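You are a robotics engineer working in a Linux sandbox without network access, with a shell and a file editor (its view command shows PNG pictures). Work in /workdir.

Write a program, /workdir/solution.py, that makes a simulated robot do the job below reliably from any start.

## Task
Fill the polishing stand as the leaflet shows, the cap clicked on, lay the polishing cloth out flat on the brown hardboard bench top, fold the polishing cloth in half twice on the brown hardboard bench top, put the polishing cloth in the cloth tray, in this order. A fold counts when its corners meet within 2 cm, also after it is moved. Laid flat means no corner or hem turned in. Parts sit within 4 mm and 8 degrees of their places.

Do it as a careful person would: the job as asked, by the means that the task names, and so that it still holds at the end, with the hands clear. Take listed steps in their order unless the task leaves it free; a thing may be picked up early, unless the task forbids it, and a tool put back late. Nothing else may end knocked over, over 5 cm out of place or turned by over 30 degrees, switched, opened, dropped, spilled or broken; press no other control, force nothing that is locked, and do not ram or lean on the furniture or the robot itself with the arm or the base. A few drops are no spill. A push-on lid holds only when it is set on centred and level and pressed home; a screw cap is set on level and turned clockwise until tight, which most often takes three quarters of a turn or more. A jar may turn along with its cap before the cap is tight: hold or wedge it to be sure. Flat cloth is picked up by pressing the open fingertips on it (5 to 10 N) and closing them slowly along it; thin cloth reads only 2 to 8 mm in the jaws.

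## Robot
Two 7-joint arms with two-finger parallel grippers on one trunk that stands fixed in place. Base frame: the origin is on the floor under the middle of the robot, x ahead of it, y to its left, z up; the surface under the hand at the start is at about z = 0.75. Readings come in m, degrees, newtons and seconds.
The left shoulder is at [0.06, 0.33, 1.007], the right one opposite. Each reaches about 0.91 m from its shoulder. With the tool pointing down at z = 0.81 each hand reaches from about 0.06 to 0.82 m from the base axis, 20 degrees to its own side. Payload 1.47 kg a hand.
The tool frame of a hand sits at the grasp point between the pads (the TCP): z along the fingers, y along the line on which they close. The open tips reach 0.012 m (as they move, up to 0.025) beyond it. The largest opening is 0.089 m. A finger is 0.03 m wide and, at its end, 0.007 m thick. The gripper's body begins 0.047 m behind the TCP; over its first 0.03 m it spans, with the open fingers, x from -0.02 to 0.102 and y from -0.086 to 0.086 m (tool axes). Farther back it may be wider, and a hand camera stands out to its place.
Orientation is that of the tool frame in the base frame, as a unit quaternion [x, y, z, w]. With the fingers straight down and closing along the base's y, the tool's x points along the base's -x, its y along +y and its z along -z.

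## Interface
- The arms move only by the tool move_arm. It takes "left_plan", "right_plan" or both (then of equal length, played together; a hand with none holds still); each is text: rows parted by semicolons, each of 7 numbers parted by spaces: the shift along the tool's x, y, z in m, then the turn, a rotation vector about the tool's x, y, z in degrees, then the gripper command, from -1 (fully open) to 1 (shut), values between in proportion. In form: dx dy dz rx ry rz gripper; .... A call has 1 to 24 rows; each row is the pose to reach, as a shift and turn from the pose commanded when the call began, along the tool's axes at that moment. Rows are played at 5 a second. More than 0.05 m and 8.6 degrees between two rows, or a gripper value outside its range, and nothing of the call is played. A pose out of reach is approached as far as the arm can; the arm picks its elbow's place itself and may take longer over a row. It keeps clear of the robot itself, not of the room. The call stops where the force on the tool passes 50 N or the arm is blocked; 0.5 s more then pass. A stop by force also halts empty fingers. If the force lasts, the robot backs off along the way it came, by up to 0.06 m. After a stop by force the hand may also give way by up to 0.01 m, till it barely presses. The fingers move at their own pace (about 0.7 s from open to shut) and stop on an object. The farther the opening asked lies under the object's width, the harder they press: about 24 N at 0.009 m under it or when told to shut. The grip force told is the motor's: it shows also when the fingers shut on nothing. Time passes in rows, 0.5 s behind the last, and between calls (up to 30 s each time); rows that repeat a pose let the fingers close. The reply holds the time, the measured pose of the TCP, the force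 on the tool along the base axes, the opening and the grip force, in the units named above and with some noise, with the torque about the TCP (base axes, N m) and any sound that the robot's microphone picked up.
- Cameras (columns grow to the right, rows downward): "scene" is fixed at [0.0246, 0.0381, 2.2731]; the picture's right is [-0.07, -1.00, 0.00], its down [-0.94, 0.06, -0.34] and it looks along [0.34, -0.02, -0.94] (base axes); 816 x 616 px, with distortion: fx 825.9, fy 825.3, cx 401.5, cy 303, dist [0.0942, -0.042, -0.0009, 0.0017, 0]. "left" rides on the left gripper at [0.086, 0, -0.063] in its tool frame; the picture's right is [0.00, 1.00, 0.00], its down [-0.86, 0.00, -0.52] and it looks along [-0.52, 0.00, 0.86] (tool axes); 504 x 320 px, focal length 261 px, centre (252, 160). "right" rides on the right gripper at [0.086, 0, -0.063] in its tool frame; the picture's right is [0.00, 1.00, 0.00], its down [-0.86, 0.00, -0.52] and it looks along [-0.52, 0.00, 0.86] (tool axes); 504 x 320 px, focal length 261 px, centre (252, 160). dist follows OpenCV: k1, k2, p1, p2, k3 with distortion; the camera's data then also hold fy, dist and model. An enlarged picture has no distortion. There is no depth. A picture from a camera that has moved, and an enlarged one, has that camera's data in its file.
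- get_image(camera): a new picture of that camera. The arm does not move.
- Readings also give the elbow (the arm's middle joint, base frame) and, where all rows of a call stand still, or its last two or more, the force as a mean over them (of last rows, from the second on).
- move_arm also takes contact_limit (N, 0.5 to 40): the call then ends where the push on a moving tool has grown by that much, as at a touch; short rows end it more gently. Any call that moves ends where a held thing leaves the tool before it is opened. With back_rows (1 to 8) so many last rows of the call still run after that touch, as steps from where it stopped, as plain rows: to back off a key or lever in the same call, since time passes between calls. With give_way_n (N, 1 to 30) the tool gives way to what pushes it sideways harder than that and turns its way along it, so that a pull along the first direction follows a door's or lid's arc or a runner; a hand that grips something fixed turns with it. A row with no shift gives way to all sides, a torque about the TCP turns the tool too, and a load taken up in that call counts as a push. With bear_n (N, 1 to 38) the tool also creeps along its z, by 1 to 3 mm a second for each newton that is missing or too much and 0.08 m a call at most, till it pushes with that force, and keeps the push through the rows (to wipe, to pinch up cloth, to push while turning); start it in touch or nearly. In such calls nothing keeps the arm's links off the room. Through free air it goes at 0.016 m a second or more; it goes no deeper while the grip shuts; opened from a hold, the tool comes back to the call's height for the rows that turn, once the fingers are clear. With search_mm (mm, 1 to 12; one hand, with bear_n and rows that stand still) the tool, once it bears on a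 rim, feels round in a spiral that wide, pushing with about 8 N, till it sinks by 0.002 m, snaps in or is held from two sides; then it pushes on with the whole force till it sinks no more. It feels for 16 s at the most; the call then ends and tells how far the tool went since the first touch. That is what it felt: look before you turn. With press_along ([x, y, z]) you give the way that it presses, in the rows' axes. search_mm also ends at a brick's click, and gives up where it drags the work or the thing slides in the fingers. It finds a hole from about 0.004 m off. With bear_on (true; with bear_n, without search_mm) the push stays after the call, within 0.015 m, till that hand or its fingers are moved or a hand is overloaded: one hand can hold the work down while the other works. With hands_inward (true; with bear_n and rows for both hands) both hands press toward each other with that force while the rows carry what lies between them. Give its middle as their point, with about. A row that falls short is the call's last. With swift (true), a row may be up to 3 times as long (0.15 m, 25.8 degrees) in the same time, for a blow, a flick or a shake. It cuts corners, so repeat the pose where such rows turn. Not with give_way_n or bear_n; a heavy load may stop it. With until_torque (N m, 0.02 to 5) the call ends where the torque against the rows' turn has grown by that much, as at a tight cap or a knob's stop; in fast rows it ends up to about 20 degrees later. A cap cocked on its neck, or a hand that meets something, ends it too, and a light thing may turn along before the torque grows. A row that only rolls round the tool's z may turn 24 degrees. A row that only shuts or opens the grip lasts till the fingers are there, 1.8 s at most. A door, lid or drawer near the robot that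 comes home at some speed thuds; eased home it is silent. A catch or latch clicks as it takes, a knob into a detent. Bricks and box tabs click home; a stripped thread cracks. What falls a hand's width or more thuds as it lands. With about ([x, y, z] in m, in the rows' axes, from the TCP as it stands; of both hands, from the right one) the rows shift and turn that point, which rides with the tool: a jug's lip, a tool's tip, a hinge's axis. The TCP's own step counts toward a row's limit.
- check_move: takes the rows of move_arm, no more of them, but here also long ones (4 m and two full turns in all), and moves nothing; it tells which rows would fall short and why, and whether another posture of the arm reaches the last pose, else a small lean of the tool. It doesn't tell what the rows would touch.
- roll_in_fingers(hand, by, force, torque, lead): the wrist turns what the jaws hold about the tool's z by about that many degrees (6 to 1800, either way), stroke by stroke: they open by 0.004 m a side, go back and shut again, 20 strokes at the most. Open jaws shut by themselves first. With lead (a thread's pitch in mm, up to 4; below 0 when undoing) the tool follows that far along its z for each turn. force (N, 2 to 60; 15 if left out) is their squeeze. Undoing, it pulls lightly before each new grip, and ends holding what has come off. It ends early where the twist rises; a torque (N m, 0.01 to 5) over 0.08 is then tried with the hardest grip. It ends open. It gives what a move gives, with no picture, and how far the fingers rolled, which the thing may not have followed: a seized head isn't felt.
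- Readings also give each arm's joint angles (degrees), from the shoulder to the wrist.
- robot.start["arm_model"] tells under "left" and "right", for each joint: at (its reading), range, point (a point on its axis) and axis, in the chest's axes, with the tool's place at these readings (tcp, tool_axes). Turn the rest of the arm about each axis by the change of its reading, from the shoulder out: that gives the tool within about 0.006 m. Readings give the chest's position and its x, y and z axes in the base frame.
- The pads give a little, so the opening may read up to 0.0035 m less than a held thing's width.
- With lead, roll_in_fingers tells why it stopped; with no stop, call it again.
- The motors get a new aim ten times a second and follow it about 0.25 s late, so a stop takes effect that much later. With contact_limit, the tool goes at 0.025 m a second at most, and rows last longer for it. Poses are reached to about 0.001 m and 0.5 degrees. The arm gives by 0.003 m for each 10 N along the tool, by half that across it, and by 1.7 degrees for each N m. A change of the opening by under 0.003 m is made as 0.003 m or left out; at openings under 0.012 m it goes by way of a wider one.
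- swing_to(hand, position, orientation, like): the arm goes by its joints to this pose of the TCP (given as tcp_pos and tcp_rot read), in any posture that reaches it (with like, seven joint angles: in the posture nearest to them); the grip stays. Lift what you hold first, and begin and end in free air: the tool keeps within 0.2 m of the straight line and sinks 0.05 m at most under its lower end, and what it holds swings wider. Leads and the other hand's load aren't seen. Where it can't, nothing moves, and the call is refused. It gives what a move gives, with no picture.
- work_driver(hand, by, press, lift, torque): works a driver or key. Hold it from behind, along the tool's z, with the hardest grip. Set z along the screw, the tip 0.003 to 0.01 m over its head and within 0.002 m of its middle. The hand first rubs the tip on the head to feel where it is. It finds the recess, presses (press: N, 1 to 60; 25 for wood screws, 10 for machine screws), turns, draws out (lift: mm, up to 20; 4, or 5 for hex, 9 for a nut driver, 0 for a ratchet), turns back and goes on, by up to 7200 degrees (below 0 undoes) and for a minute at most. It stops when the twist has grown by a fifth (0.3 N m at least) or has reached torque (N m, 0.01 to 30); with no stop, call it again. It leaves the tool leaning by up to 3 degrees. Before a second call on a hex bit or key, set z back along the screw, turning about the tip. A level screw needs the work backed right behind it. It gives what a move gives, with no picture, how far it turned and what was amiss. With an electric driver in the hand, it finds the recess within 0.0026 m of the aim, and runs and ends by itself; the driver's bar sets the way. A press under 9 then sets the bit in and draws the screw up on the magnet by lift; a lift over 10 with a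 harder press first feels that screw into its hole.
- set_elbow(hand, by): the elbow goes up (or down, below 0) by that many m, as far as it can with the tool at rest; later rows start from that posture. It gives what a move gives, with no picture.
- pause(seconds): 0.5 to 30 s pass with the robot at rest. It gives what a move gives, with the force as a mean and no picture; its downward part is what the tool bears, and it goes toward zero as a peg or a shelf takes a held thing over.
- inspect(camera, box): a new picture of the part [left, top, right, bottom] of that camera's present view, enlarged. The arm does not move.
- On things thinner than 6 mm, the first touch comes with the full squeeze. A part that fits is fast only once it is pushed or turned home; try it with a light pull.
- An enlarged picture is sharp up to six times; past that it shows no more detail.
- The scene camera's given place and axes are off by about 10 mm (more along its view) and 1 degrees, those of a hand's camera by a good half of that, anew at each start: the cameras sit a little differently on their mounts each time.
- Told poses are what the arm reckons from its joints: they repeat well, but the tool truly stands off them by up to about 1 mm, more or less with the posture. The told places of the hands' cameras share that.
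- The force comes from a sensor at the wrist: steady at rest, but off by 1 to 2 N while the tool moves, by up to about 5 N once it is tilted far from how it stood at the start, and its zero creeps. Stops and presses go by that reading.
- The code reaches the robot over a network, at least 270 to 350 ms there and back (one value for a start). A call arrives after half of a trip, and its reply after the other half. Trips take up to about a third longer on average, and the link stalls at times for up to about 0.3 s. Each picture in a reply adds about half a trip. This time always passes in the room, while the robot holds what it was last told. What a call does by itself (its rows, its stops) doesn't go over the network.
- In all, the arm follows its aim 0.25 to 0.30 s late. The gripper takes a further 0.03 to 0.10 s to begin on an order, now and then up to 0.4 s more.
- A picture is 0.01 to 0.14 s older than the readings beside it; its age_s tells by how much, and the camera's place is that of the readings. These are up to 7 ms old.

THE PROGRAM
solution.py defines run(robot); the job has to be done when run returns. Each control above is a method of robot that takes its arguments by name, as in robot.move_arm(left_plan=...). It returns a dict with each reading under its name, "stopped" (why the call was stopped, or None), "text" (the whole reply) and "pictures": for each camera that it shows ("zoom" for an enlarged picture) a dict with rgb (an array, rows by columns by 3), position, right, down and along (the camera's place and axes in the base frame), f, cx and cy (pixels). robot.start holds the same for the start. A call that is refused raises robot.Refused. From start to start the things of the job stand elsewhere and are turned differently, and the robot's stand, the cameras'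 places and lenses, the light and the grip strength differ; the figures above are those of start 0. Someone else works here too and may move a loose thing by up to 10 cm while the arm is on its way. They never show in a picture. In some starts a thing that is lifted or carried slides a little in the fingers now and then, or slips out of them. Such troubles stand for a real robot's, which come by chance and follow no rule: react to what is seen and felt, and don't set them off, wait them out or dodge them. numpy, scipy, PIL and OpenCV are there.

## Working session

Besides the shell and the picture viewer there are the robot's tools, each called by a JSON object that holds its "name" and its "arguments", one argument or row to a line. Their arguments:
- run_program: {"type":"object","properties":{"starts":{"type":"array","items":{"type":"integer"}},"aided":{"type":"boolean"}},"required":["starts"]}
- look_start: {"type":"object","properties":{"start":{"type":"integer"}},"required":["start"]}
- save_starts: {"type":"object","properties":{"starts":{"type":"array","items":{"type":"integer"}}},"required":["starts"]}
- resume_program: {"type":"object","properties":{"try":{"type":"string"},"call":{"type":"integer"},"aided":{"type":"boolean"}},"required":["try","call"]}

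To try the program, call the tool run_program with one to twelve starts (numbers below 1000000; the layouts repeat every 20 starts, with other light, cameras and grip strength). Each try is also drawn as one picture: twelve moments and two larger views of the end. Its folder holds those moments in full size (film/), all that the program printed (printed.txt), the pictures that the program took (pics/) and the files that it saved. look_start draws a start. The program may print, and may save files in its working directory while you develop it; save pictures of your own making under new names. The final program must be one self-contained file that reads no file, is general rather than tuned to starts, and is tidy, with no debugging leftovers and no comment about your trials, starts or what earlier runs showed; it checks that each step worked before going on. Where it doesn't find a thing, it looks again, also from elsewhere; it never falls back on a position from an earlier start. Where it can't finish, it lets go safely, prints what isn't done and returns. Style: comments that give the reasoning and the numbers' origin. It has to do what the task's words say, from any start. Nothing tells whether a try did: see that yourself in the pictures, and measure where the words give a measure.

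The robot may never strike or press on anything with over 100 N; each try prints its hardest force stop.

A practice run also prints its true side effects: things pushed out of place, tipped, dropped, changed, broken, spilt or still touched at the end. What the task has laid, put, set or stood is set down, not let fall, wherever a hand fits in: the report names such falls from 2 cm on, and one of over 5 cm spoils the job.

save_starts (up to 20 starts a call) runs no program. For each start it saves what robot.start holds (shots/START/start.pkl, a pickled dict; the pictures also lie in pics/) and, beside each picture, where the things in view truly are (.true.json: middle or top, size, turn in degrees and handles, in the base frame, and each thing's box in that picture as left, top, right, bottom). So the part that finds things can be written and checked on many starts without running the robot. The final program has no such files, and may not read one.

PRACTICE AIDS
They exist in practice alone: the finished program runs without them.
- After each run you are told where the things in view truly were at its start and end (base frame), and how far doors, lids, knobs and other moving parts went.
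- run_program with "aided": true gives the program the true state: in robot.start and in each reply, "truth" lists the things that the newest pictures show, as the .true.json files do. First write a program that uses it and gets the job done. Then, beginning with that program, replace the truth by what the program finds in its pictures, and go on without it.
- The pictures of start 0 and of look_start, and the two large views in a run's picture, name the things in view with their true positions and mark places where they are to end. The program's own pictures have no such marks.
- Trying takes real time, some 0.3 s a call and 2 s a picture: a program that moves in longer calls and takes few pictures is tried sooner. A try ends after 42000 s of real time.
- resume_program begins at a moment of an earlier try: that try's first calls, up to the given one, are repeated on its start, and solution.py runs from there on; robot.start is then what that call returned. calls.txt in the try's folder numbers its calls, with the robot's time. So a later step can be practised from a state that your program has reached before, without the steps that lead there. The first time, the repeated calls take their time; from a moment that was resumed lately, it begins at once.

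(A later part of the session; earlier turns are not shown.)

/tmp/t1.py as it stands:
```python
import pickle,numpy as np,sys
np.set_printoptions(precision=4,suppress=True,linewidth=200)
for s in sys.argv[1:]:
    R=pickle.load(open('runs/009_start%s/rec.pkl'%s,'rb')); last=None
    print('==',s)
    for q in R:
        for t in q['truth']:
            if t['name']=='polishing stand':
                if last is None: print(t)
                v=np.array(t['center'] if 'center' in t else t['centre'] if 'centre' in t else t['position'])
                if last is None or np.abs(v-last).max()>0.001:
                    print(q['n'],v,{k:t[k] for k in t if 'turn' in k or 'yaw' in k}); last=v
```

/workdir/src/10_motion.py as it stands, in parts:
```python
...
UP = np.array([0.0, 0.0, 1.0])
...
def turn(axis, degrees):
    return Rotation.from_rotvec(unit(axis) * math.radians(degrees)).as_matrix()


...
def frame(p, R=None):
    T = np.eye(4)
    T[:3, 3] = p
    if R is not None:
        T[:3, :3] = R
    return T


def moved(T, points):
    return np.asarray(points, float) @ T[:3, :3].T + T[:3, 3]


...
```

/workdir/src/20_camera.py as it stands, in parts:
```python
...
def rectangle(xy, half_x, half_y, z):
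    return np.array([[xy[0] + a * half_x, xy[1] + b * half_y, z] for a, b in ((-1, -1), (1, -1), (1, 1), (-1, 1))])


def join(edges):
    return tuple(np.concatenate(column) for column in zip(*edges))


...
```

```bash
cd /workdir; python3 /tmp/t1.py 5 6 7 12 0 1| cut -c1-200; cat dev/t_hold.py dev/t_ov.py dev/load.py dev/mont.py
```

```text
== 5
{'name': 'polishing stand', 'centre': [0.585, 0.345, 0.769], 'size': [0.23, 0.12, 0.038], 'yaw': -90.0, 'tilt': 0, 'foot_top_z': [0.75, 0.788]}
4 [0.585 0.345 0.769] {'yaw': -90.0}
33 [0.588 0.356 0.769] {'yaw': -90.0}
43 [0.589 0.356 0.769] {'yaw': -90.0}
51 [0.588 0.356 0.769] {'yaw': -90.0}
== 6
{'name': 'polishing stand', 'centre': [0.635, 0.545, 0.769], 'size': [0.23, 0.12, 0.038], 'yaw': -90.0, 'tilt': 0, 'foot_top_z': [0.75, 0.788]}
10 [0.635 0.545 0.769] {'yaw': -90.0}
58 [0.643 0.544 0.769] {'yaw': -93.0}
68 [0.644 0.544 0.769] {'yaw': -93.0}
== 7
{'name': 'polishing stand', 'centre': [0.535, 0.545, 0.769], 'size': [0.23, 0.12, 0.038], 'yaw': -90.0, 'tilt': 0, 'foot_top_z': [0.75, 0.788]}
6 [0.535 0.545 0.769] {'yaw': -90.0}
32 [0.532 0.55  0.769] {'yaw': -92.0}
38 [0.532 0.548 0.769] {'yaw': -93.0}
64 [0.552 0.575 0.769] {'yaw': -90.0}
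== 12
{'name': 'polishing stand', 'centre': [0.585, 0.445, 0.769], 'size': [0.23, 0.12, 0.038], 'yaw': -90.0, 'tilt': 0, 'foot_top_z': [0.75, 0.788]}
6 [0.585 0.445 0.769] {'yaw': -90.0}
70 [0.585 0.443 0.769] {'yaw': -90.0}
81 [0.594 0.448 0.769] {'yaw': -87.0}
87 [0.582 0.45  0.769] {'yaw': -90.0}
103 [0.58  0.45  0.769] {'yaw': -89.0}
119 [0.58  0.451 0.769] {'yaw': -88.0}
134 [0.579 0.451 0.769] {'yaw': -88.0}
151 [0.58  0.451 0.769] {'yaw': -89.0}
286 [0.58  0.452 0.769] {'yaw': -89.0}
301 [0.584 0.465 0.769] {'yaw': -90.0}
== 0
{'name': 'polishing stand', 'centre': [0.585, 0.345, 0.769], 'size': [0.23, 0.12, 0.038], 'yaw': -90.0, 'tilt': 0, 'foot_top_z': [0.75, 0.788]}
4 [0.585 0.345 0.769] {'yaw': -90.0}
38 [0.585 0.344 0.769] {'yaw': -90.0}
64 [0.588 0.343 0.769] {'yaw': -89.0}
69 [0.588 0.342 0.769] {'yaw': -89.0}
131 [0.588 0.341 0.769] {'yaw': -89.0}
150 [0.587 0.338 0.769] {'yaw': -89.0}
166 [0.587 0.34  0.769] {'yaw': -88.0}
== 1
{'name': 'polishing stand', 'centre': [0.585, 0.345, 0.769], 'size': [0.23, 0.12, 0.038], 'yaw': -90.0, 'tilt': 0, 'foot_top_z': [0.75, 0.788]}
4 [0.585 0.345 0.769] {'yaw': -90.0}
35 [0.589 0.353 0.769] {'yaw': -92.0}
41 [0.586 0.35  0.769] {'yaw': -91.0}
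81 [0.588 0.351 0.769] {'yaw': -91.0}
102 [0.587 0.35  0.769] {'yaw': -92.0}
150 [0.587 0.351 0.769] {'yaw': -92.0}
from load import *
NM={'compound bar':BARS,'felt wheel':[WHEEL],'alloy polish':[BOTTLE],'polish cap':[CAP]}
def mk(q): return View(q['pic'],q['mount'],q['w'],q['bench'])
def held(d):
    rec=pickle.load(open(d+'/rec.pkl','rb'))
    for i,q in enumerate(rec):
        if q['w']>0.041: continue
        v=mk(q)
        for t in q['truth']:
            if t['name'] in NM and np.linalg.norm(v.tool[:3,3]-t['centre'])<0.03:
                sh=max(NM[t['name']],key=lambda s:colour_match(s,frame(np.array(t['centre'])-[0,0,s.height/2],turn(UP,t['yaw'])),[v]))
                yield q,v,t,sh,rec[i-1]
if __name__=='__main__':
  A={}
  for d in sorted(glob.glob('/workdir/runs/008*')):
    E=[];S=[];N=[]
    for q,v,t,sh,prev in held(d):
        T0=frame(np.array(t['centre'])-[0,0,sh.height/2],turn(UP,t['yaw'])); R=v.tool[:3,:3]
        T,r=best_pose(sh,[T0],[v],(0.003,0.0005,0.004,0,0.1,0),axes=R)
        e=np.r_[(moved(T,[0,0,sh.height/2])-t['centre'])@R*1000,rotvec(T[:3,:3]@T0[:3,:3].T)@R[:,1]]
        n=np.r_[(t['centre']-v.tool[:3,3])@R*1000,t['tilt']]
        A.setdefault(sh.name.split()[-1],[]).append(np.r_[e,n]); E.append(e); N.append(n)
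        st=[t for t in q['truth'] if t['name']=='polishing stand']
        if st and sh is not CAP:
            v.hide(sh,T); T0=frame(at(st[0]['centre'],0.75),turn(UP,st[0]['yaw']+90)); T,r=fit_pose(STAND,T0,[v],(0.002,0.002,0,0,0,0.005),(0.003,0.0015,0.001))
            S.append((T[:3,3]-T0[:3,3])@R*1000)
    print(d[-3:],'hold err',np.median(E,0).round(1),'stand err',np.median(S,0).round(1),np.std(S,0).round(1),'true pos',np.median(N,0).round(1),np.abs(N).max(0).round(1))
  for k,a in A.items(): print(k,np.median(a,0).round(1),np.std(a,0).round(1))
from t_hold import *
def draw(v,items,scale=2):
    im=cv2.resize(v.rgb[...,::-1],None,fx=scale,fy=scale,interpolation=cv2.INTER_CUBIC)
    for sh,T in items:
        for u in v.project(moved(T,sh.edges(v,T)[0])): cv2.circle(im,tuple(((u+0.5)*scale*8-4).round().astype(int)),10,(255,0,255),-1,shift=3)
    return im
if __name__=='__main__':
  ims=[]
  for d in ('0','9'):
    H=list(held('/workdir/runs/008_start'+d))
    for k in (0,1,4,8,9):
        q,v,t,sh,prev=H[k]
        T0=frame(np.array(t['centre'])-[0,0,sh.height/2],turn(UP,t['yaw']))
        ims.append(draw(v,[(sh,T0)],3)[420:960,600:920])
  mont(ims,'/workdir/v/a.png',5,1)
import glob,pickle,time,sys,os
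sys.path.insert(0,'/workdir/dev')
from mont import mont
for f in sorted(glob.glob('/workdir/src/*.py')): exec(compile(open(f).read(),f,'exec'))
np.set_printoptions(precision=4,suppress=True,linewidth=200)
def things(rec):
    T={}
    for q in rec:
        for t in q['truth']: T[(t['name'],tuple(t.get('centre',t.get('top'))))]=t
    return list(T.values())
import sys, cv2, numpy as np
def mont(files, out, cols=2, scale=1.0, labels=None):
    ims=[cv2.imread(f) if isinstance(f,str) else f for f in files]
    ims=[cv2.resize(i,None,fx=scale,fy=scale,interpolation=cv2.INTER_AREA if scale<1 else cv2.INTER_CUBIC) if scale!=1 else i.copy() for i in ims]
    h=max(i.shape[0] for i in ims); w=max(i.shape[1] for i in ims)
    rows=(len(ims)+cols-1)//cols
    M=np.zeros((rows*h,cols*w,3),np.uint8)
    for k,i in enumerate(ims):
        if labels: cv2.putText(i,str(labels[k]),(5,18),0,0.55,(0,0,0),3); cv2.putText(i,str(labels[k]),(5,18),0,0.55,(0,255,255),1)
        M[k//cols*h:k//cols*h+i.shape[0],k%cols*w:k%cols*w+i.shape[1]]=i
    cv2.imwrite(out,M)
if __name__=='__main__':
    import os
    fs=sys.argv[4:]
    mont(fs,sys.argv[1],int(sys.argv[2]),float(sys.argv[3]),[os.path.basename(f)[:-4] for f in fs])
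```

```bash
cd /workdir; cat > /tmp/t2.py <<'E'
import pickle,numpy as np,sys,glob
for d in sorted(glob.glob('runs/00[89]_start*')):
    try: R=pickle.load(open(d+'/rec.pkl','rb'))
    except Exception as e: print(d,e); continue
    out=[]; last=None; lastn=None
    for q in R:
        for t in q['truth']:
            if t['name']=='polishing stand':
                v=np.r_[np.array(t['centre'][:2])*1000,t['yaw']]
                if last is not None and np.abs(v-last).max()>2.5: out.append('%d-%d(w%.0f):%s'%(lastn,q['n'],q['w']*1000,(v-last).round().astype(int).tolist()))
                last=v; lastn=q['n']
    print(d[5:],' '.join(out))
E
python3 /tmp/t2.py; sed -n 20,36p runs/009_start5/calls.txt
```

```text
008_start0 
008_start1 147-153(w48):[0, 3, 0]
008_start15 
008_start17 219-223(w38):[3, -6, 2] 223-229(w48):[-5, 2, -2]
008_start2 61-67(w34):[0, -3, 0]
008_start3 32-37(w34):[0, -4, 0] 47-54(w34):[-1, 3, 0]
008_start4 120-126(w42):[-3, -2, -1] 135-141(w43):[-1, 4, -1] 151-157(w48):[4, 3, 2]
008_start5 148-154(w48):[2, 4, -1]
008_start6 
008_start7 
008_start8 59-65(w34):[-1, -7, 0] 90-96(w43):[-3, 2, 1]
008_start9 32-38(w34):[0, -4, 0] 145-151(w48):[3, 3, -1]
009_start0 61-64(w25):[3, -1, 1] 144-150(w43):[-1, -3, 0]
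009_start1 32-35(w25):[4, 8, -2] 35-41(w34):[-3, -3, 1]
009_start10 60-62(w25):[4, -1, 1] 75-78(w25):[11, 10, 3] 83-89(w34):[-3, -1, -1]
009_start11 46-48(w25):[10, -1, -1] 48-54(w34):[-3, 0, 1]
009_start12 78-81(w25):[9, 5, 3] 81-87(w34):[-12, 2, -3] 288-301(w89):[4, 13, -1]
009_start2 63-66(w25):[6, 4, -2] 66-72(w34):[-1, -4, 1]
009_start4 48-51(w25):[9, 2, 4] 51-57(w34):[-3, -1, -3] 65-68(w25):[7, -4, 2] 81-83(w25):[1, -3, 0] 144-147(w34):[-2, 6, -2]
009_start5 30-33(w25):[3, 11, 0]
009_start6 55-58(w25):[8, -1, -3]
009_start7 30-32(w25):[-3, 5, -2] 61-64(w25):[20, 27, 3]
009_start8 32-34(w25):[12, 2, -5] 53-55(w25):[8, 0, -1] 69-71(w25):[6, -3, 1] 103-109(w43):[-3, -1, -3]
009_start9 93-95(w25):[5, 4, -2]
20 38.7 s get_image
21 42.9 s move_arm
22 43.2 s get_image
23 56.3 s move_arm
24 56.7 s get_image
25 58.6 s move_arm
26 60.7 s move_arm
27 61.1 s get_image
28 64.1 s move_arm
29 66.1 s move_arm
30 66.5 s get_image
31 72.9 s move_arm
32 74.2 s move_arm
33 74.7 s get_image
34 76.2 s move_arm
35 77.9 s move_arm
36 95.5 s move_arm
```

```bash
cd /workdir; for s in 1 2 11 12; do echo ==== $s; sed -n '/VARIANT/,$p' runs/009_start$s/log.txt | sed 's/true dist.*//' | cut -c1-220; done; ls runs/009_start1/film runs/009_start1/pics | tail -32
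```

```text
==== 1
VARIANT 1 diag air
LOOK spread0 t=454 open 0.36 top 0.067 area 0.37 sides 0.143 0.078 0.237 0.239 diag 0.212 0.244 flaws 2.3 2.6 2.0 1.7 2.6 3.3 2.0 3.0 1.0
  pair cost -4.4 d 0.25 turn 60 -30 
  pinch left h 0.0003 F 8 w 0.0132 right h 0.0015 F 7 w 0.0073
  short by 0.009
  taut at 0.168 pull 3.7 w 0.014 0.0035
  laid w 0.014 0.0027 [-0.7 -1.7 -0.1] [1.2 2.1 2.8]
LOOK spread1 t=506 open 0.64 top 0.049 area 0.68 sides 0.239 0.212 0.266 0.200 diag 0.309 0.342 flaws 1.2 3.4 1.1 2.0 2.8 4.1 3.2 5.5 5.3
  pair cost -4.0 d 0.20 turn 30 -30 
  pinch left h 0.0015 F 7 w 0.0145 right h 0.0015 F 6 w 0.0032
  taut at 0.168 pull 2.6 w 0.014 0.0035
  laid w 0.014 0.0035 [ 0.2 -2.4  0.5] [0.5 2.7 0.2]
LOOK spread2 t=558 open 0.53 top 0.045 area 0.55 sides 0.246 0.128 0.273 0.203 diag 0.314 0.295 flaws 2.1 2.5 1.0 2.8 3.0 3.4
  pair cost -0.0 d 0.26 turn 0 -30 
  pinch left h 0.0010 F 8 w 0.0032 right h 0.0019 F 7 w 0.0035
  taut at 0.236 pull 2.3 w 0.0025 0.0032
  laid w 0.0025 0.0032 [ 0.5 -5.9  0. ] [-0.2  6.8  0.9]
LOOK spread3 t=615 open 0.79 top 0.032 area 0.85 sides 0.271 0.271 0.279 0.269 diag 0.420 0.348 flaws 0.9 1.4 1.0 1.9
FOLD1 1
  pinch left h 0.0008 F 6 w 0.0027 right h 0.0013 F 6 w 0.0027
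   hang [[-0.025, 0.151, 0.039], [-0.039, -0.14, 0.082], [-0.074, -0.133, 0.01], [-0.046, 0.156, 0.043]]
LOOK fold1 t=668 open 0.46 top 0.023 area 0.49 sides 0.302 0.032 0.303 0.015 diag 0.291 0.313 flaws 1.2 1.2 2.1 0.8
FOLD2 0
  pinch right h 0.0020 F 7 w 0.0045
   hang [[0.028, 0.024, 0.062], [-0.03, -0.018, 0.033], [-0.003, -0.001, 0.028], [0.01, 0.012, 0.027]]
LOOK fold2 t=702 open 0.26 top 0.039 area 0.28 sides 0.070 0.052 0.012 0.037 diag 0.032 0.061 flaws 2.2 2.3 3.7 1.6 1.0
LIFT centre
  pinch right h 0.0041 F 7 w 0.0112
   carried [[-0.012, 0.023, 0.111], [-0.033, 0.036, 0.001], [0.017, 0.051, 0.004], [-0.056, 0.073, 0.001]]
LOOK moved t=735 open 0.25 top 0.047 area 0.26 sides 0.061 0.053 0.076 0.100 diag 0.039 0.044 flaws 1.3 3.0 3.9 1.3 1.6 1.3
end 735.0 34.396888182
==== 2
VARIANT 2 edge press
LOOK spread0 t=512 open 0.34 top 0.068 area 0.36 sides 0.107 0.114 0.225 0.245 diag 0.196 0.266 flaws 2.7 3.1 1.3 0.9 3.7 1.8 2.7 4.1 1.3
  pair cost -6.3 d 0.23 turn 30 -60 
  pinch left h 0.0010 F 6 w 0.0029 right h 0.0016 F 7 w 0.0036
  taut at 0.143 pull 2.3 w 0.0023 0.0043
  laid w 0.0023 0.0032 [-0.2  1.2 -0.3] [-0.4  0.3 -0.6]
LOOK spread1 t=564 open 0.69 top 0.040 area 0.75 sides 0.152 0.303 0.271 0.306 diag 0.390 0.339 flaws 1.2 1.6 3.4 3.5 1.6 2.4
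  pair cost -8.3 d 0.27 turn 0 0 
  pinch left h 0.0009 F 14 w 0.0029 right h 0.0013 F 8 w 0.0036
  taut at 0.187 pull 3.2 w 0.0029 0.0029
  laid w 0.0029 0.0029 [ 0.5 -0.4 -0.7] [-1.2  1.7 -0.4]
LOOK spread2 t=616 open 0.9 top 0.026 area 0.99 sides 0.296 0.277 0.285 0.301 diag 0.424 0.395 flaws 3.0 1.5 3.3 2.5 4.1 0.6 0.8
FOLD1 2
  pinch left h 0.0004 F 14 w 0.0040 right h 0.0006 F 8 w 0.0029
LOOK fold1 t=663 open 0.41 top 0.039 area 0.43 sides 0.290 0.016 0.245 0.058 diag 0.299 0.235 flaws 1.7 1.1 4.4 2.6 1.2
FOLD2 0
  pinch right h 0.0018 F 7 w 0.0040
   hang [[0.128, 0.031, 0.03], [0.101, 0.02, 0.041], [0.147, -0.062, 0.033], [0.122, 0.028, 0.09]]
LOOK fold2 t=697 open 0.21 top 0.050 area 0.21 sides 0.034 0.047 0.022 0.050 diag 0.052 0.034 flaws 2.8 3.3 1.4 0.9 2.7 1.3
LIFT centre
  pinch right h 0.0060 F 7 w 0.0040
   carried [[0.059, 0.001, 0.046], [0.099, 0.038, 0.004], [0.142, -0.001, 0.001], [0.139, -0.021, 0.162]]
LOOK moved t=735 open 0.19 top 0.056 area 0.18 sides 0.075 0.053 0.015 0.089 diag 0.095 0.041 flaws 3.7 2.2 3.8 1.0 0.9 2.8
end 734.7 35.2701376
==== 11
VARIANT 10 edge press
LOOK spread0 t=435 open 0.3 top 0.060 area 0.32 sides 0.114 0.099 0.196 0.230 diag 0.197 0.229 flaws 2.9 4.6 4.9 1.1 2.7 3.8 2.9 1.3
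  pair cost 2.9 d 0.24 turn 60 -30 
  pinch left h 0.0053 F 7 w 0.0115 right h 0.0017 F 8 w 0.0032
  taut at 0.196 pull 2.7 w 0.0036 0.0029
  laid w 0.0032 0.0029 [ 0.5 -2.9  1. ] [0.1 3.5 0.9]
LOOK spread1 t=497 open 0.68 top 0.033 area 0.75 sides 0.140 0.251 0.293 0.249 diag 0.329 0.312 flaws 3.1 1.7 0.8 2.1 2.8
  pair cost -6.8 d 0.29 turn -30 0 
  pinch left h 0.0016 F 8 w 0.0101 right h 0.0015 F 6 w 0.0029
  short by 0.353
  taut at 0.202 pull 9.2 w 0.0036 0.0029
  laid w 0.0032 0.0029 [ 0.3 -3.9 -0.8] [0.  4.3 0.4]
LOOK spread2 t=549 open 0.82 top 0.036 area 0.89 sides 0.258 0.309 0.288 0.264 diag 0.383 0.406 flaws 1.6 2.2 5.0 1.5 1.1
  pair cost -9.3 d 0.29 turn 0 0 
  pinch left h 0.0016 F 9 w 0.0032 right h 0.0016 F 5 w 0.0040
  taut at 0.202 pull 2.3 w 0.0029 0.0032
  laid w 0.0029 0.0032 [ 0.   0.  -0.7] [0.  0.2 0.3]
LOOK spread3 t=602 open 0.86 top 0.027 area 0.94 sides 0.286 0.307 0.281 0.257 diag 0.381 0.417 flaws 1.3 2.4 3.6 1.9 1.2
FOLD1 1
  pinch left h 0.0017 F 7 w 0.0032 right h 0.0013 F 6 w 0.0029
   hang [[0.018, 0.147, 0.046], [0.01, -0.138, 0.039], [-0.007, -0.144, 0.035], [0.001, 0.146, 0.038]]
LOOK fold1 t=653 open 0.47 top 0.028 area 0.51 sides 0.300 0.002 0.309 0.042 diag 0.302 0.308 flaws 1.0 1.7 1.4 4.9 0.6
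FOLD2 1
  pinch right h 0.0027 F 7 w 0.0040
LOOK fold2 t=692 open 0.21 top 0.041 area 0.23 sides 0.016 0.018 0.045 0.046 diag 0.009 0.042 flaws 1.8 2.0 1.0 3.0 3.0
LIFT -1
  pinch right h 0.0064 F 8 w 0.0072
   carried [[-0.025, 0.116, 0.001], [-0.039, 0.12, 0.004], [0.036, 0.148, 0.001], [-0.001, 0.108, 0.06]]
LOOK moved t=725 open 0.2 top 0.065 area 0.19 sides 0.045 0.099 0.062 0.062 diag 0.109 0.038 flaws 3.0 3.3 3.6 2.5 3.7 3.5 2.9 4.8 2.1
end 724.6 32.788522926
==== 12
VARIANT 11 diag press
LOOK spread0 t=441 open 0.32 top 0.066 area 0.33 sides 0.117 0.066 0.235 0.270 diag 0.175 0.257 flaws 3.0 3.3 3.6 2.4 3.3 1.9 2.9 3.0 1.2
  pair cost -5.2 d 0.26 turn 60 -30 
  pinch left h 0.0028 F 7 w 0.0140 right h 0.0012 F 8 w 0.0043
  taut at 0.185 pull 2.4 w 0.0065 0.0032
  laid w 0.0068 0.0029 [ 0.4 -2.1  1.6] [0.8 1.3 0.2]
LOOK spread1 t=495 open 0.57 top 0.049 area 0.58 sides 0.107 0.283 0.288 0.248 diag 0.334 0.299 flaws 5.0 1.4 3.9 0.7 2.2 5.7
  pair cost -7.5 d 0.28 turn 0 -30 
  pinch left h 0.0017 F 6 w 0.0029 right h 0.0016 F 7 w 0.0029
  taut at 0.190 pull 2.6 w 0.0029 0.0032
  laid w 0.0029 0.0029 [ 0.3 -0.2  0.1] [ 0.1 -0.5 -0.4]
LOOK spread2 t=554 open 0.75 top 0.037 area 0.77 sides 0.233 0.286 0.271 0.233 diag 0.383 0.336 flaws 2.2 2.5 4.3 3.6 1.5 2.4
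  pair cost -0.6 d 0.24 turn 0 -30 
  pinch left h 0.0019 F 8 w 0.0092 right h 0.0014 F 7 w 0.0036
  taut at 0.200 pull 2.6 w 0.004 0.0023
  laid w 0.0036 0.0023 [ 0.4 -7.7  1. ] [ 0.5  7.1 -0.1]
LOOK spread3 t=608 open 0.8 top 0.048 area 0.84 sides 0.275 0.290 0.267 0.203 diag 0.379 0.346 flaws 1.2 2.4 4.2 1.0 3.7 2.8 2.4
FOLD1 2
  pinch left h 0.0008 F 7 w 0.0079 right h 0.0015 F 7 w 0.0085
LOOK fold1 t=656 open 0.38 top 0.036 area 0.41 sides 0.271 0.015 0.235 0.075 diag 0.260 0.243 flaws 1.4 2.9 2.2 1.8 3.2 3.0 1.3
FOLD2 1
  pinch right h 0.0025 F 7 w 0.0072
  short by 0.028
LOOK fold2 t=698 open 0.18 top 0.068 area 0.21 sides 0.033 0.044 0.091 0.069 diag 0.048 0.067 flaws 1.5 1.4 3.3 3.6 2.4 2.5
LIFT -1
  pinch right h 0.0101 F 9 w 0.0144
  short by 0.010
   carried [[0.091, 0.162, 0.067], [0.073, 0.156, 0.16], [0.128, 0.142, 0.039], [0.125, 0.167, 0.143]]
LOOK moved t=735 open 0.17 top 0.058 area 0.18 sides 0.040 0.104 0.058 0.034 diag 0.067 0.054 flaws 3.2 2.3 2.5 3.3 4.2 5.8 4.5 2.8 3.4 3.0
end 735.1 40.81746118
244_right.json
244_right.png
261_right.json
261_right.png
263_right.json
263_right.png
281_right.json
281_right.png
283_right.json
283_right.png
302_right.json
302_right.png
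304_right.json
304_right.png
314_scene.json
314_scene.png
321_right.json
321_right.png
323_right.json
323_right.png
331_scene.json
331_scene.png
338_right.json
338_right.png
340_right.json
340_right.png
347_scene.json
347_scene.png
354_right.json
354_right.png
356_right.json
356_right.png
```

```bash
cd /workdir; python3 dev/mont.py /tmp/m1.png 5 0.68 runs/009_start11/top_* runs/009_start12/top_* runs/009_start10/top_* runs/009_start7/top_0[23]*
```

```text
(no output)
```

View /tmp/m1.png

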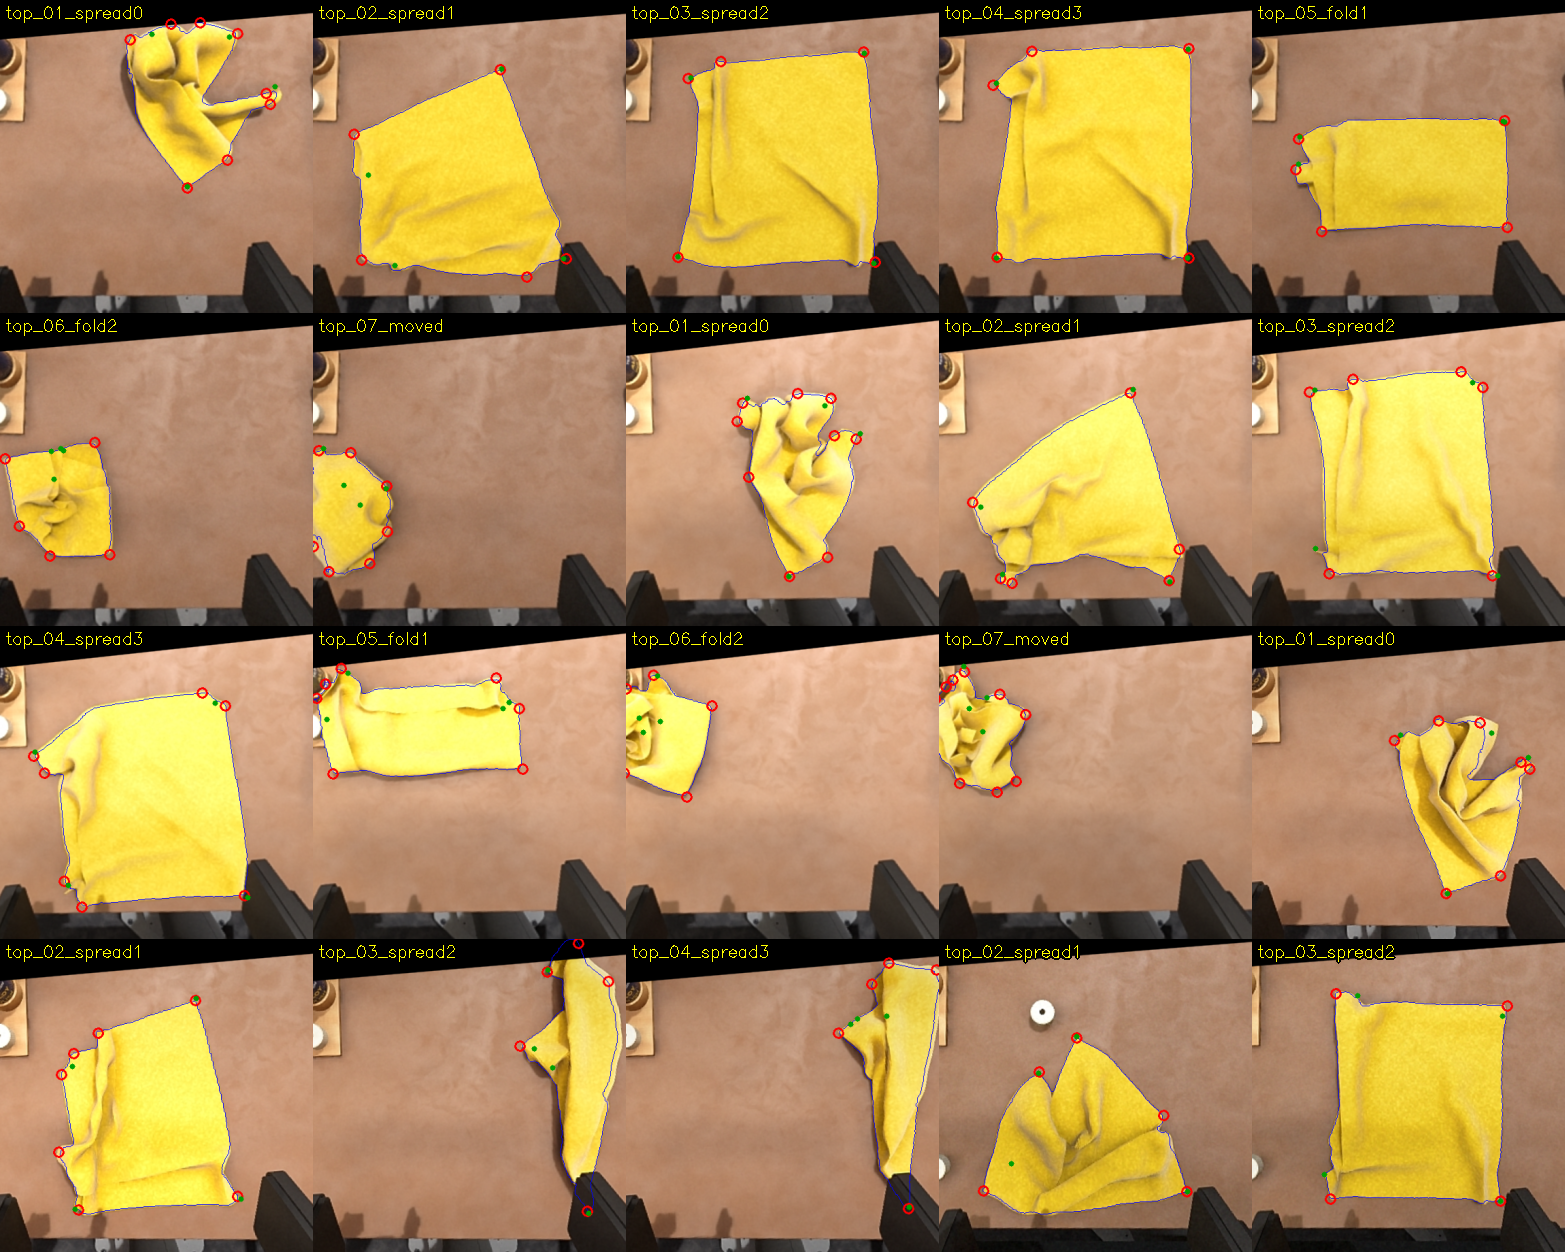

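```bash
cd /workdir; cat > /tmp/t3.py <<'E'
import sys; sys.path.insert(0,'dev')
from load import *
import json
s=pickle.load(open('shots/0/start.pkl','rb'))
m=s['arm_model']['left']
for k in ('at','range','point','axis','tcp'): print(k,np.array(m[k]).round(3).tolist())
for n in range(20):
    s=pickle.load(open('shots/%d/start.pkl'%n,'rb'))
    f=[x for x in glob.glob('shots/%d/pics/*scene*.true.json'%n)][0]; T=json.load(open(f)); T=T if isinstance(T,list) else T.get('things',T)
    g=lambda nm:[t for t in T if t['name']==nm]
    b=np.array(g('brown hardboard bench top')[0]['top']); t=g('cloth tray'); c=g('polishing cloth')
    parts=[np.array(t['centre'][:2])-b[:2] for t in T if t['name'] in('compound bar','felt wheel','alloy polish','polish cap')]
    print(n,s['left_tcp_pos'][:2],'bench',b[:2],'tray rel',(np.array(t[0]['centre'])-b)[:2].round(3) if t else None,t[0]['yaw'] if t else None,'minpart y %.2f'%min(p[1] for p in parts),(np.array(c[0]['own_corners'])-b)[:,:2].round(2).tolist() if c else None)
E
python3 /tmp/t3.py; sed -n '/VARIANT/,$p' runs/009_start10/log.txt | sed 's/true dist.*//' | cut -c1-200; sed -n '/VARIANT/,$p' runs/009_start0/log.txt | sed 's/true dist.*//' | cut -c1-200
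```

```text
at [62.28, -33.76, -52.39, 124.21, -26.52, 79.27, -159.53]
range [[-175.0, 175.0], [-116.0, 118.0], [-175.0, 175.0], [-3.0, 181.0], [-175.0, 175.0], [-95.0, 178.0], [-175.0, 175.0]]
point [[0.06, 0.33, 0.0], [0.06, 0.33, 0.0], [-0.016, 0.474, 0.244], [0.034, 0.47, 0.261], [0.373, 0.38, 0.265], [0.373, 0.38, 0.265], [0.444, 0.354, 0.168]]
axis [[0.0, 0.0, -1.0], [0.885, 0.465, 0.0], [0.258, -0.492, -0.831], [0.234, 0.867, -0.44], [-0.92, 0.343, 0.187], [0.349, 0.937, -0.002], [0.001, 0.001, 1.0]]
tcp [0.444, 0.353, 0.019]
0 [0.444, 0.3534] bench [0.65 0.01] tray rel [-0.07  -0.383] -126.0 minpart y 0.14 [[-0.07, 0.08], [-0.07, -0.03], [-0.13, -0.07], [-0.31, 0.05]]
1 [0.4466, 0.2643] bench [0.65 0.01] tray rel [-0.222 -0.303] -99.0 minpart y 0.12 [[-0.04, 0.08], [-0.04, -0.06], [-0.09, -0.12], [-0.27, 0.02]]
2 [0.3981, 0.3147] bench [0.6  0.06] tray rel [-0.107 -0.369] -114.0 minpart y 0.07 [[-0.09, 0.01], [-0.1, -0.1], [-0.2, -0.15], [-0.33, 0.03]]
3 [0.4156, 0.4625] bench [0.6  0.11] tray rel [-0.058 -0.323] -96.0 minpart y 0.08 [[-0.1, 0.08], [-0.13, -0.04], [-0.19, -0.07], [-0.3, 0.02]]
4 [0.2696, 0.6718] bench [0.7  0.06] tray rel [-0.081 -0.345] -111.0 minpart y 0.11 [[-0.03, -0.01], [-0.04, -0.11], [-0.16, -0.15], [-0.29, 0.02]]
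VARIANT 9 diag air
LOOK spread0 t=407 open 0.36 top 0.062 area 0.34 sides 0.134 0.065 0.233 0.243 diag 0.191 0.245 flaws 2.8 5.0 4.2 2.3 3.0 3.1 1.2
  pair cost -5.1 d 0.24 turn 30 -30 
  pinch left h 0.0033 F 6 w 0.0073 right h 0.0013 F 8 w 0.0032
  taut at 0.182 pull 2.8 w 0.0059 0.0032
  laid w 0.0059 0.0032 [-0.2 -3.1  0.3] [ 0.1  2.  -0.4]
LOOK spread1 t=460 open 0.65 top 0.045 area 0.68 sides 0.210 0.208 0.302 0.244 diag 0.357 0.315 flaws 3.2 0.9 3.3 2.8 3.4 2.6 2.6
  pair cost -6.2 d 0.29 turn 0 0 
  pinch left h 0.0025 F 7 w 0.0011 right h 0.0013 F 7 w 0.0032
   STOP call 237 stopped in row 3 (left hand): the held thing left the tool; the commanded pose is now the measured one
  short by 0.372
  taut at 0.347 pull -0.1 w 0.0008 0.0032
  laid w 0.0008 0.0032 [-0.6 -1.1  0.3] [ 0.7  0.3 -0.3]
LOOK spread2 t=522 open 0.3 top 0.038 area 0.30 sides 0.145 0.221 0.255 0.119 diag 0.363 0.039 flaws 2.6 3.4 2.5 2.1 4.5
  pair cost 1.7 d 0.26 turn 0 0 
   STOP call 256 stopped in row 1 (right hand): the held thing left the tool; the commanded pose is now the measured one
  pinch left h 0.0031 F 2 w 0.0429 right h -0.0004 F -0 w 0.0435
  taut at 0.350 pull 0.7 w 0.0 0.0024
  laid w 0.0 0.0024 [-0.3 -1.2  0.2] [ 0.5 -0.1  0.4]
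LOOK spread3 t=576 open 0.29 top 0.038 area 0.29 sides 0.043 0.287 0.283 0.054 diag 0.283 0.013 flaws 4.8 2.4 1.7 2.4 1.3
end 576.3 35.07913323
VARIANT 0 edge air
LOOK spread0 t=434 open 0.32 top 0.063 area 0.33 sides 0.117 0.069 0.214 0.242 diag 0.164 0.253 flaws 2.6 3.7 4.2 1.9 2.5 2.8 2.6 1.2
  pair cost -5.3 d 0.24 turn 60 0 
  pinch left h 0.0029 F 9 w 0.0076 right h 0.0018 F 5 w 0.0028
  taut at 0.147 pull 6.3 w 0.0068 0.0028
  laid w 0.006 0.0028 [ 1.2 -0.3  4.4] [ 0.4  0.  -0.9]
LOOK spread1 t=483 open 0.55 top 0.040 area 0.58 sides 0.168 0.197 0.268 0.248 diag 0.254 0.354 flaws 1.0 0.8 1.0 3.4 2.9
  pair cost -6.7 d 0.26 turn 60 0 
  pinch left h 0.0022 F 7 w 0.0028 right h 0.0018 F 8 w 0.0032
   REFUSED move_arm row 1 steps farther than a row can; nothing moved
  short by 0.311
  taut at 0.208 pull 2.4 w 0.0028 0.0032
   REFUSED move_arm row 1 steps farther than a row can; nothing moved
  short by 0.352
  laid w 0.0028 0.0028 [-0.6 -0.5 -0.8] [ 0.1 -1.  -1.1]
   STOP call 244 stopped in row 4 (right hand): the force on the tool passed its limit at 62 N (the readings are from after the
LOOK spread2 t=546 open 0.38 top 0.042 area 0.39 sides 0.225 0.123 0.295 0.092 diag 0.317 0.235 flaws 0.8 2.3 4.1 1.3 1.7
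  pair cost -3.0 d 0.22 turn 0 -60 
   REFUSED move_arm row 1 steps farther than a row can; nothing moved
  travel left refused: row 1 steps farther than a row can; nothing moved
   REFUSED move_arm row 1 steps farther than a row can; nothing moved
  travel right refused: row 1 steps farther than a row can; nothing moved
   REFUSED move_arm row 1 steps farther than a row can; nothing moved
  pinch left h 0.2780 F -1 w 0.0396 right h 0.1366 F -1 w 0.0396
   REFUSED move_arm row 1 steps farther than a row can; nothing moved
  short by 0.190
  taut at 0.238 pull -0.3 w 0.0 0.0
   REFUSED move_arm row 1 steps farther than a row can; nothing moved
  short by 0.327
  laid w 0.0 0.0 [-0.6  0.1 -0.9] [-0.1 -0.7 -0.9]
   STOP call 293 stopped in row 1 (right hand): the arm was blocked (hand on the other arm); the commanded pose is now the meas
   STOP call 295 stopped in row 4 (right hand): the force on the tool passed its limit at 52 N (the readings are from after the
LOOK spread3 t=617 open 0.38 top 0.042 area 0.31 sides 0.225 0.123 0.295 0.092 diag 0.317 0.235 flaws 1.9 1.6 2.2 1.5
end 617.3 33.435148484Traceback (most recent call last):
  File "/tmp/t3.py", line 11, in <module>
    b=np.array(g('brown hardboard bench top')[0]['top']); t=g('cloth tray'); c=g('polishing cloth')
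               ~~~~~~~~~~~~~~~~~~~~~~~~~~~~~~^^^
IndexError: list index out of range
```

```bash
cd /workdir; cat > /tmp/t3.py <<'E'
import sys; sys.path.insert(0,'dev')
from load import *
import json
tab={}
for n in range(20):
    s=pickle.load(open('shots/%d/start.pkl'%n,'rb')); T=[]
    for f in glob.glob('shots/%d/pics/*.true.json'%n):
        x=json.load(open(f)); T+=x if isinstance(x,list) else x.get('things',x)
    g=lambda nm:[t for t in T if t['name']==nm]
    b=np.array(g('polishing stand')[0]['centre'])+[0.065,-0.335,0]; t=g('cloth tray'); c=g('polishing cloth')
    parts=[np.array(t['centre'][:2])-b[:2] for t in T if t['name'] in('compound bar','felt wheel','alloy polish','polish cap')]
    tab[tuple(s['left_tcp_pos'][:2])]=n
    ymax=None
    if t: ymax=(moved(frame(np.array(t[0]['centre'])-b,turn(UP,t[0]['yaw'])),rectangle([0,0],.115,.115,0)))[:,:2]; ymax=ymax[ymax[:,1].argmax()].round(2)
    print(n,'bench',b[:2].round(2),'tray',(np.array(t[0]['centre'])-b)[:2].round(2) if t else None,t[0]['yaw'] if t else None,ymax,'minpart y %.2f'%min(p[1] for p in parts),(np.array(c[0]['own_corners'])-b)[:,:2].round(2).tolist() if c else None)
print({(round(a,2),round(b,2)):n for (a,b),n in tab.items()})
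E
python3 /tmp/t3.py
```

```text
0 bench [0.65 0.01] tray [-0.07 -0.38] -126.0 [-0.1  -0.22] minpart y 0.14 [[-0.07, 0.08], [-0.07, -0.03], [-0.13, -0.07], [-0.31, 0.05]]
1 bench [0.65 0.01] tray [-0.22 -0.3 ] -99.0 [-0.32 -0.17] minpart y 0.12 [[-0.04, 0.08], [-0.04, -0.06], [-0.09, -0.12], [-0.27, 0.03]]
2 bench [0.6  0.06] tray [-0.11 -0.37] -114.0 [-0.17 -0.22] minpart y 0.07 [[-0.09, 0.01], [-0.1, -0.1], [-0.2, -0.15], [-0.33, 0.03]]
3 bench [0.6  0.11] tray [-0.06 -0.32] -96.0 [-0.16 -0.2 ] minpart y 0.08 [[-0.1, 0.08], [-0.13, -0.04], [-0.19, -0.07], [-0.3, 0.02]]Traceback (most recent call last):
  File "/tmp/t3.py", line 10, in <module>
    b=np.array(g('polishing stand')[0]['centre'])+[0.065,-0.335,0]; t=g('cloth tray'); c=g('polishing cloth')
               ~~~~~~~~~~~~~~~~~~~~^^^
IndexError: list index out of range
```

```bash
cd /workdir; sed -i "s/b=np.array(g('polishing stand')\[0\]\['centre'\])+\[0.065,-0.335,0\];/b=np.array(g('brown hardboard bench top')[0]['top']) if g('brown hardboard bench top') else np.array(g('polishing stand')[0]['centre'])+[0.065,-0.335,0];/" /tmp/t3.py; python3 /tmp/t3.py | tail -17
```

```text
4 bench [0.7  0.06] tray [-0.08 -0.34] -111.0 [-0.15 -0.2 ] minpart y 0.11 [[-0.03, -0.01], [-0.04, -0.11], [-0.16, -0.15], [-0.29, 0.02]]
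5 bench [0.65 0.01] tray [-0.16 -0.29] -73.0 [-0.09 -0.15] minpart y 0.13 [[-0.02, 0.06], [-0.02, -0.07], [-0.07, -0.15], [-0.24, 0.04]]
6 bench [0.7  0.21] tray [-0.08 -0.29] -86.0 [ 0.03 -0.16] minpart y 0.15 [[-0.09, 0.01], [-0.08, -0.09], [-0.17, -0.13], [-0.33, 0.02]]
7 bench [0.6  0.21] tray [-0.19 -0.39] -70.0 [-0.12 -0.24] minpart y 0.07 [[-0.03, 0.01], [-0.04, -0.1], [-0.13, -0.13], [-0.28, 0.01]]
8 bench [0.7  0.21] tray [-0.24 -0.28] -92.0 [-0.35 -0.16] minpart y 0.09 [[-0.07, 0.07], [-0.11, -0.04], [-0.18, -0.08], [-0.29, 0.07]]
9 bench [0.65 0.16] tray [-0.18 -0.24] -88.0 [-0.07 -0.12] minpart y 0.06 [[-0.13, 0.07], [-0.12, -0.06], [-0.15, -0.12], [-0.35, 0.01]]
10 bench [0.7  0.01] tray [-0.06 -0.38] -101.0 [-0.15 -0.25] minpart y 0.07 [[-0.1, 0.05], [-0.09, -0.08], [-0.13, -0.14], [-0.33, -0.02]]
11 bench [0.7  0.01] tray [-0.14 -0.34] -82.0 [-0.04 -0.21] minpart y 0.10 [[0.01, 0.04], [0.0, -0.08], [-0.07, -0.15], [-0.22, -0.02]]
12 bench [0.65 0.11] tray [-0.13 -0.34] -94.0 [-0.24 -0.22] minpart y 0.10 [[-0.08, 0.08], [-0.09, -0.03], [-0.13, -0.08], [-0.34, 0.03]]
13 bench [0.6  0.06] tray [-0.13 -0.34] -63.0 [-0.08 -0.18] minpart y 0.16 [[-0.06, -0.0], [-0.09, -0.09], [-0.16, -0.15], [-0.31, -0.02]]
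14 bench [0.65 0.01] tray None None None minpart y 0.11 [[-0.04, 0.06], [-0.03, -0.06], [-0.12, -0.15], [-0.28, 0.05]]
15 bench [0.6  0.01] tray [-0.06 -0.29] -70.0 [ 0.01 -0.14] minpart y 0.10 [[-0.04, 0.02], [0.0, -0.07], [-0.1, -0.18], [-0.24, 0.0]]
16 bench [0.6  0.16] tray [-0.2 -0.3] -82.0 [-0.11 -0.17] minpart y 0.07 [[-0.04, 0.04], [-0.02, -0.1], [-0.07, -0.12], [-0.27, 0.02]]
17 bench [0.75 0.06] tray None None None minpart y 0.12 [[-0.07, 0.05], [-0.12, -0.04], [-0.16, -0.06], [-0.29, 0.08]]
18 bench [0.75 0.11] tray [-0.18 -0.36] -95.0 [-0.28 -0.24] minpart y 0.12 [[0.0, 0.09], [-0.01, -0.04], [-0.05, -0.1], [-0.23, 0.08]]
19 bench [0.6  0.06] tray [-0.13 -0.41] -75.0 [-0.05 -0.27] minpart y 0.13 [[-0.07, 0.04], [-0.07, -0.08], [-0.13, -0.15], [-0.31, 0.04]]
{(0.44, 0.35): 0, (0.45, 0.26): 1, (0.4, 0.31): 2, (0.42, 0.46): 3, (0.27, 0.67): 4, (0.38, 0.26): 19, (0.35, 0.48): 6, (0.44, 0.46): 7, (0.37, 0.43): 8, (0.46, 0.44): 9, (0.41, 0.22): 10, (0.39, 0.25): 11, (0.41, 0.46): 12, (0.36, 0.29): 14, (0.47, 0.34): 15, (0.43, 0.41): 16, (0.45, 0.27): 17, (0.45, 0.45): 18}
```

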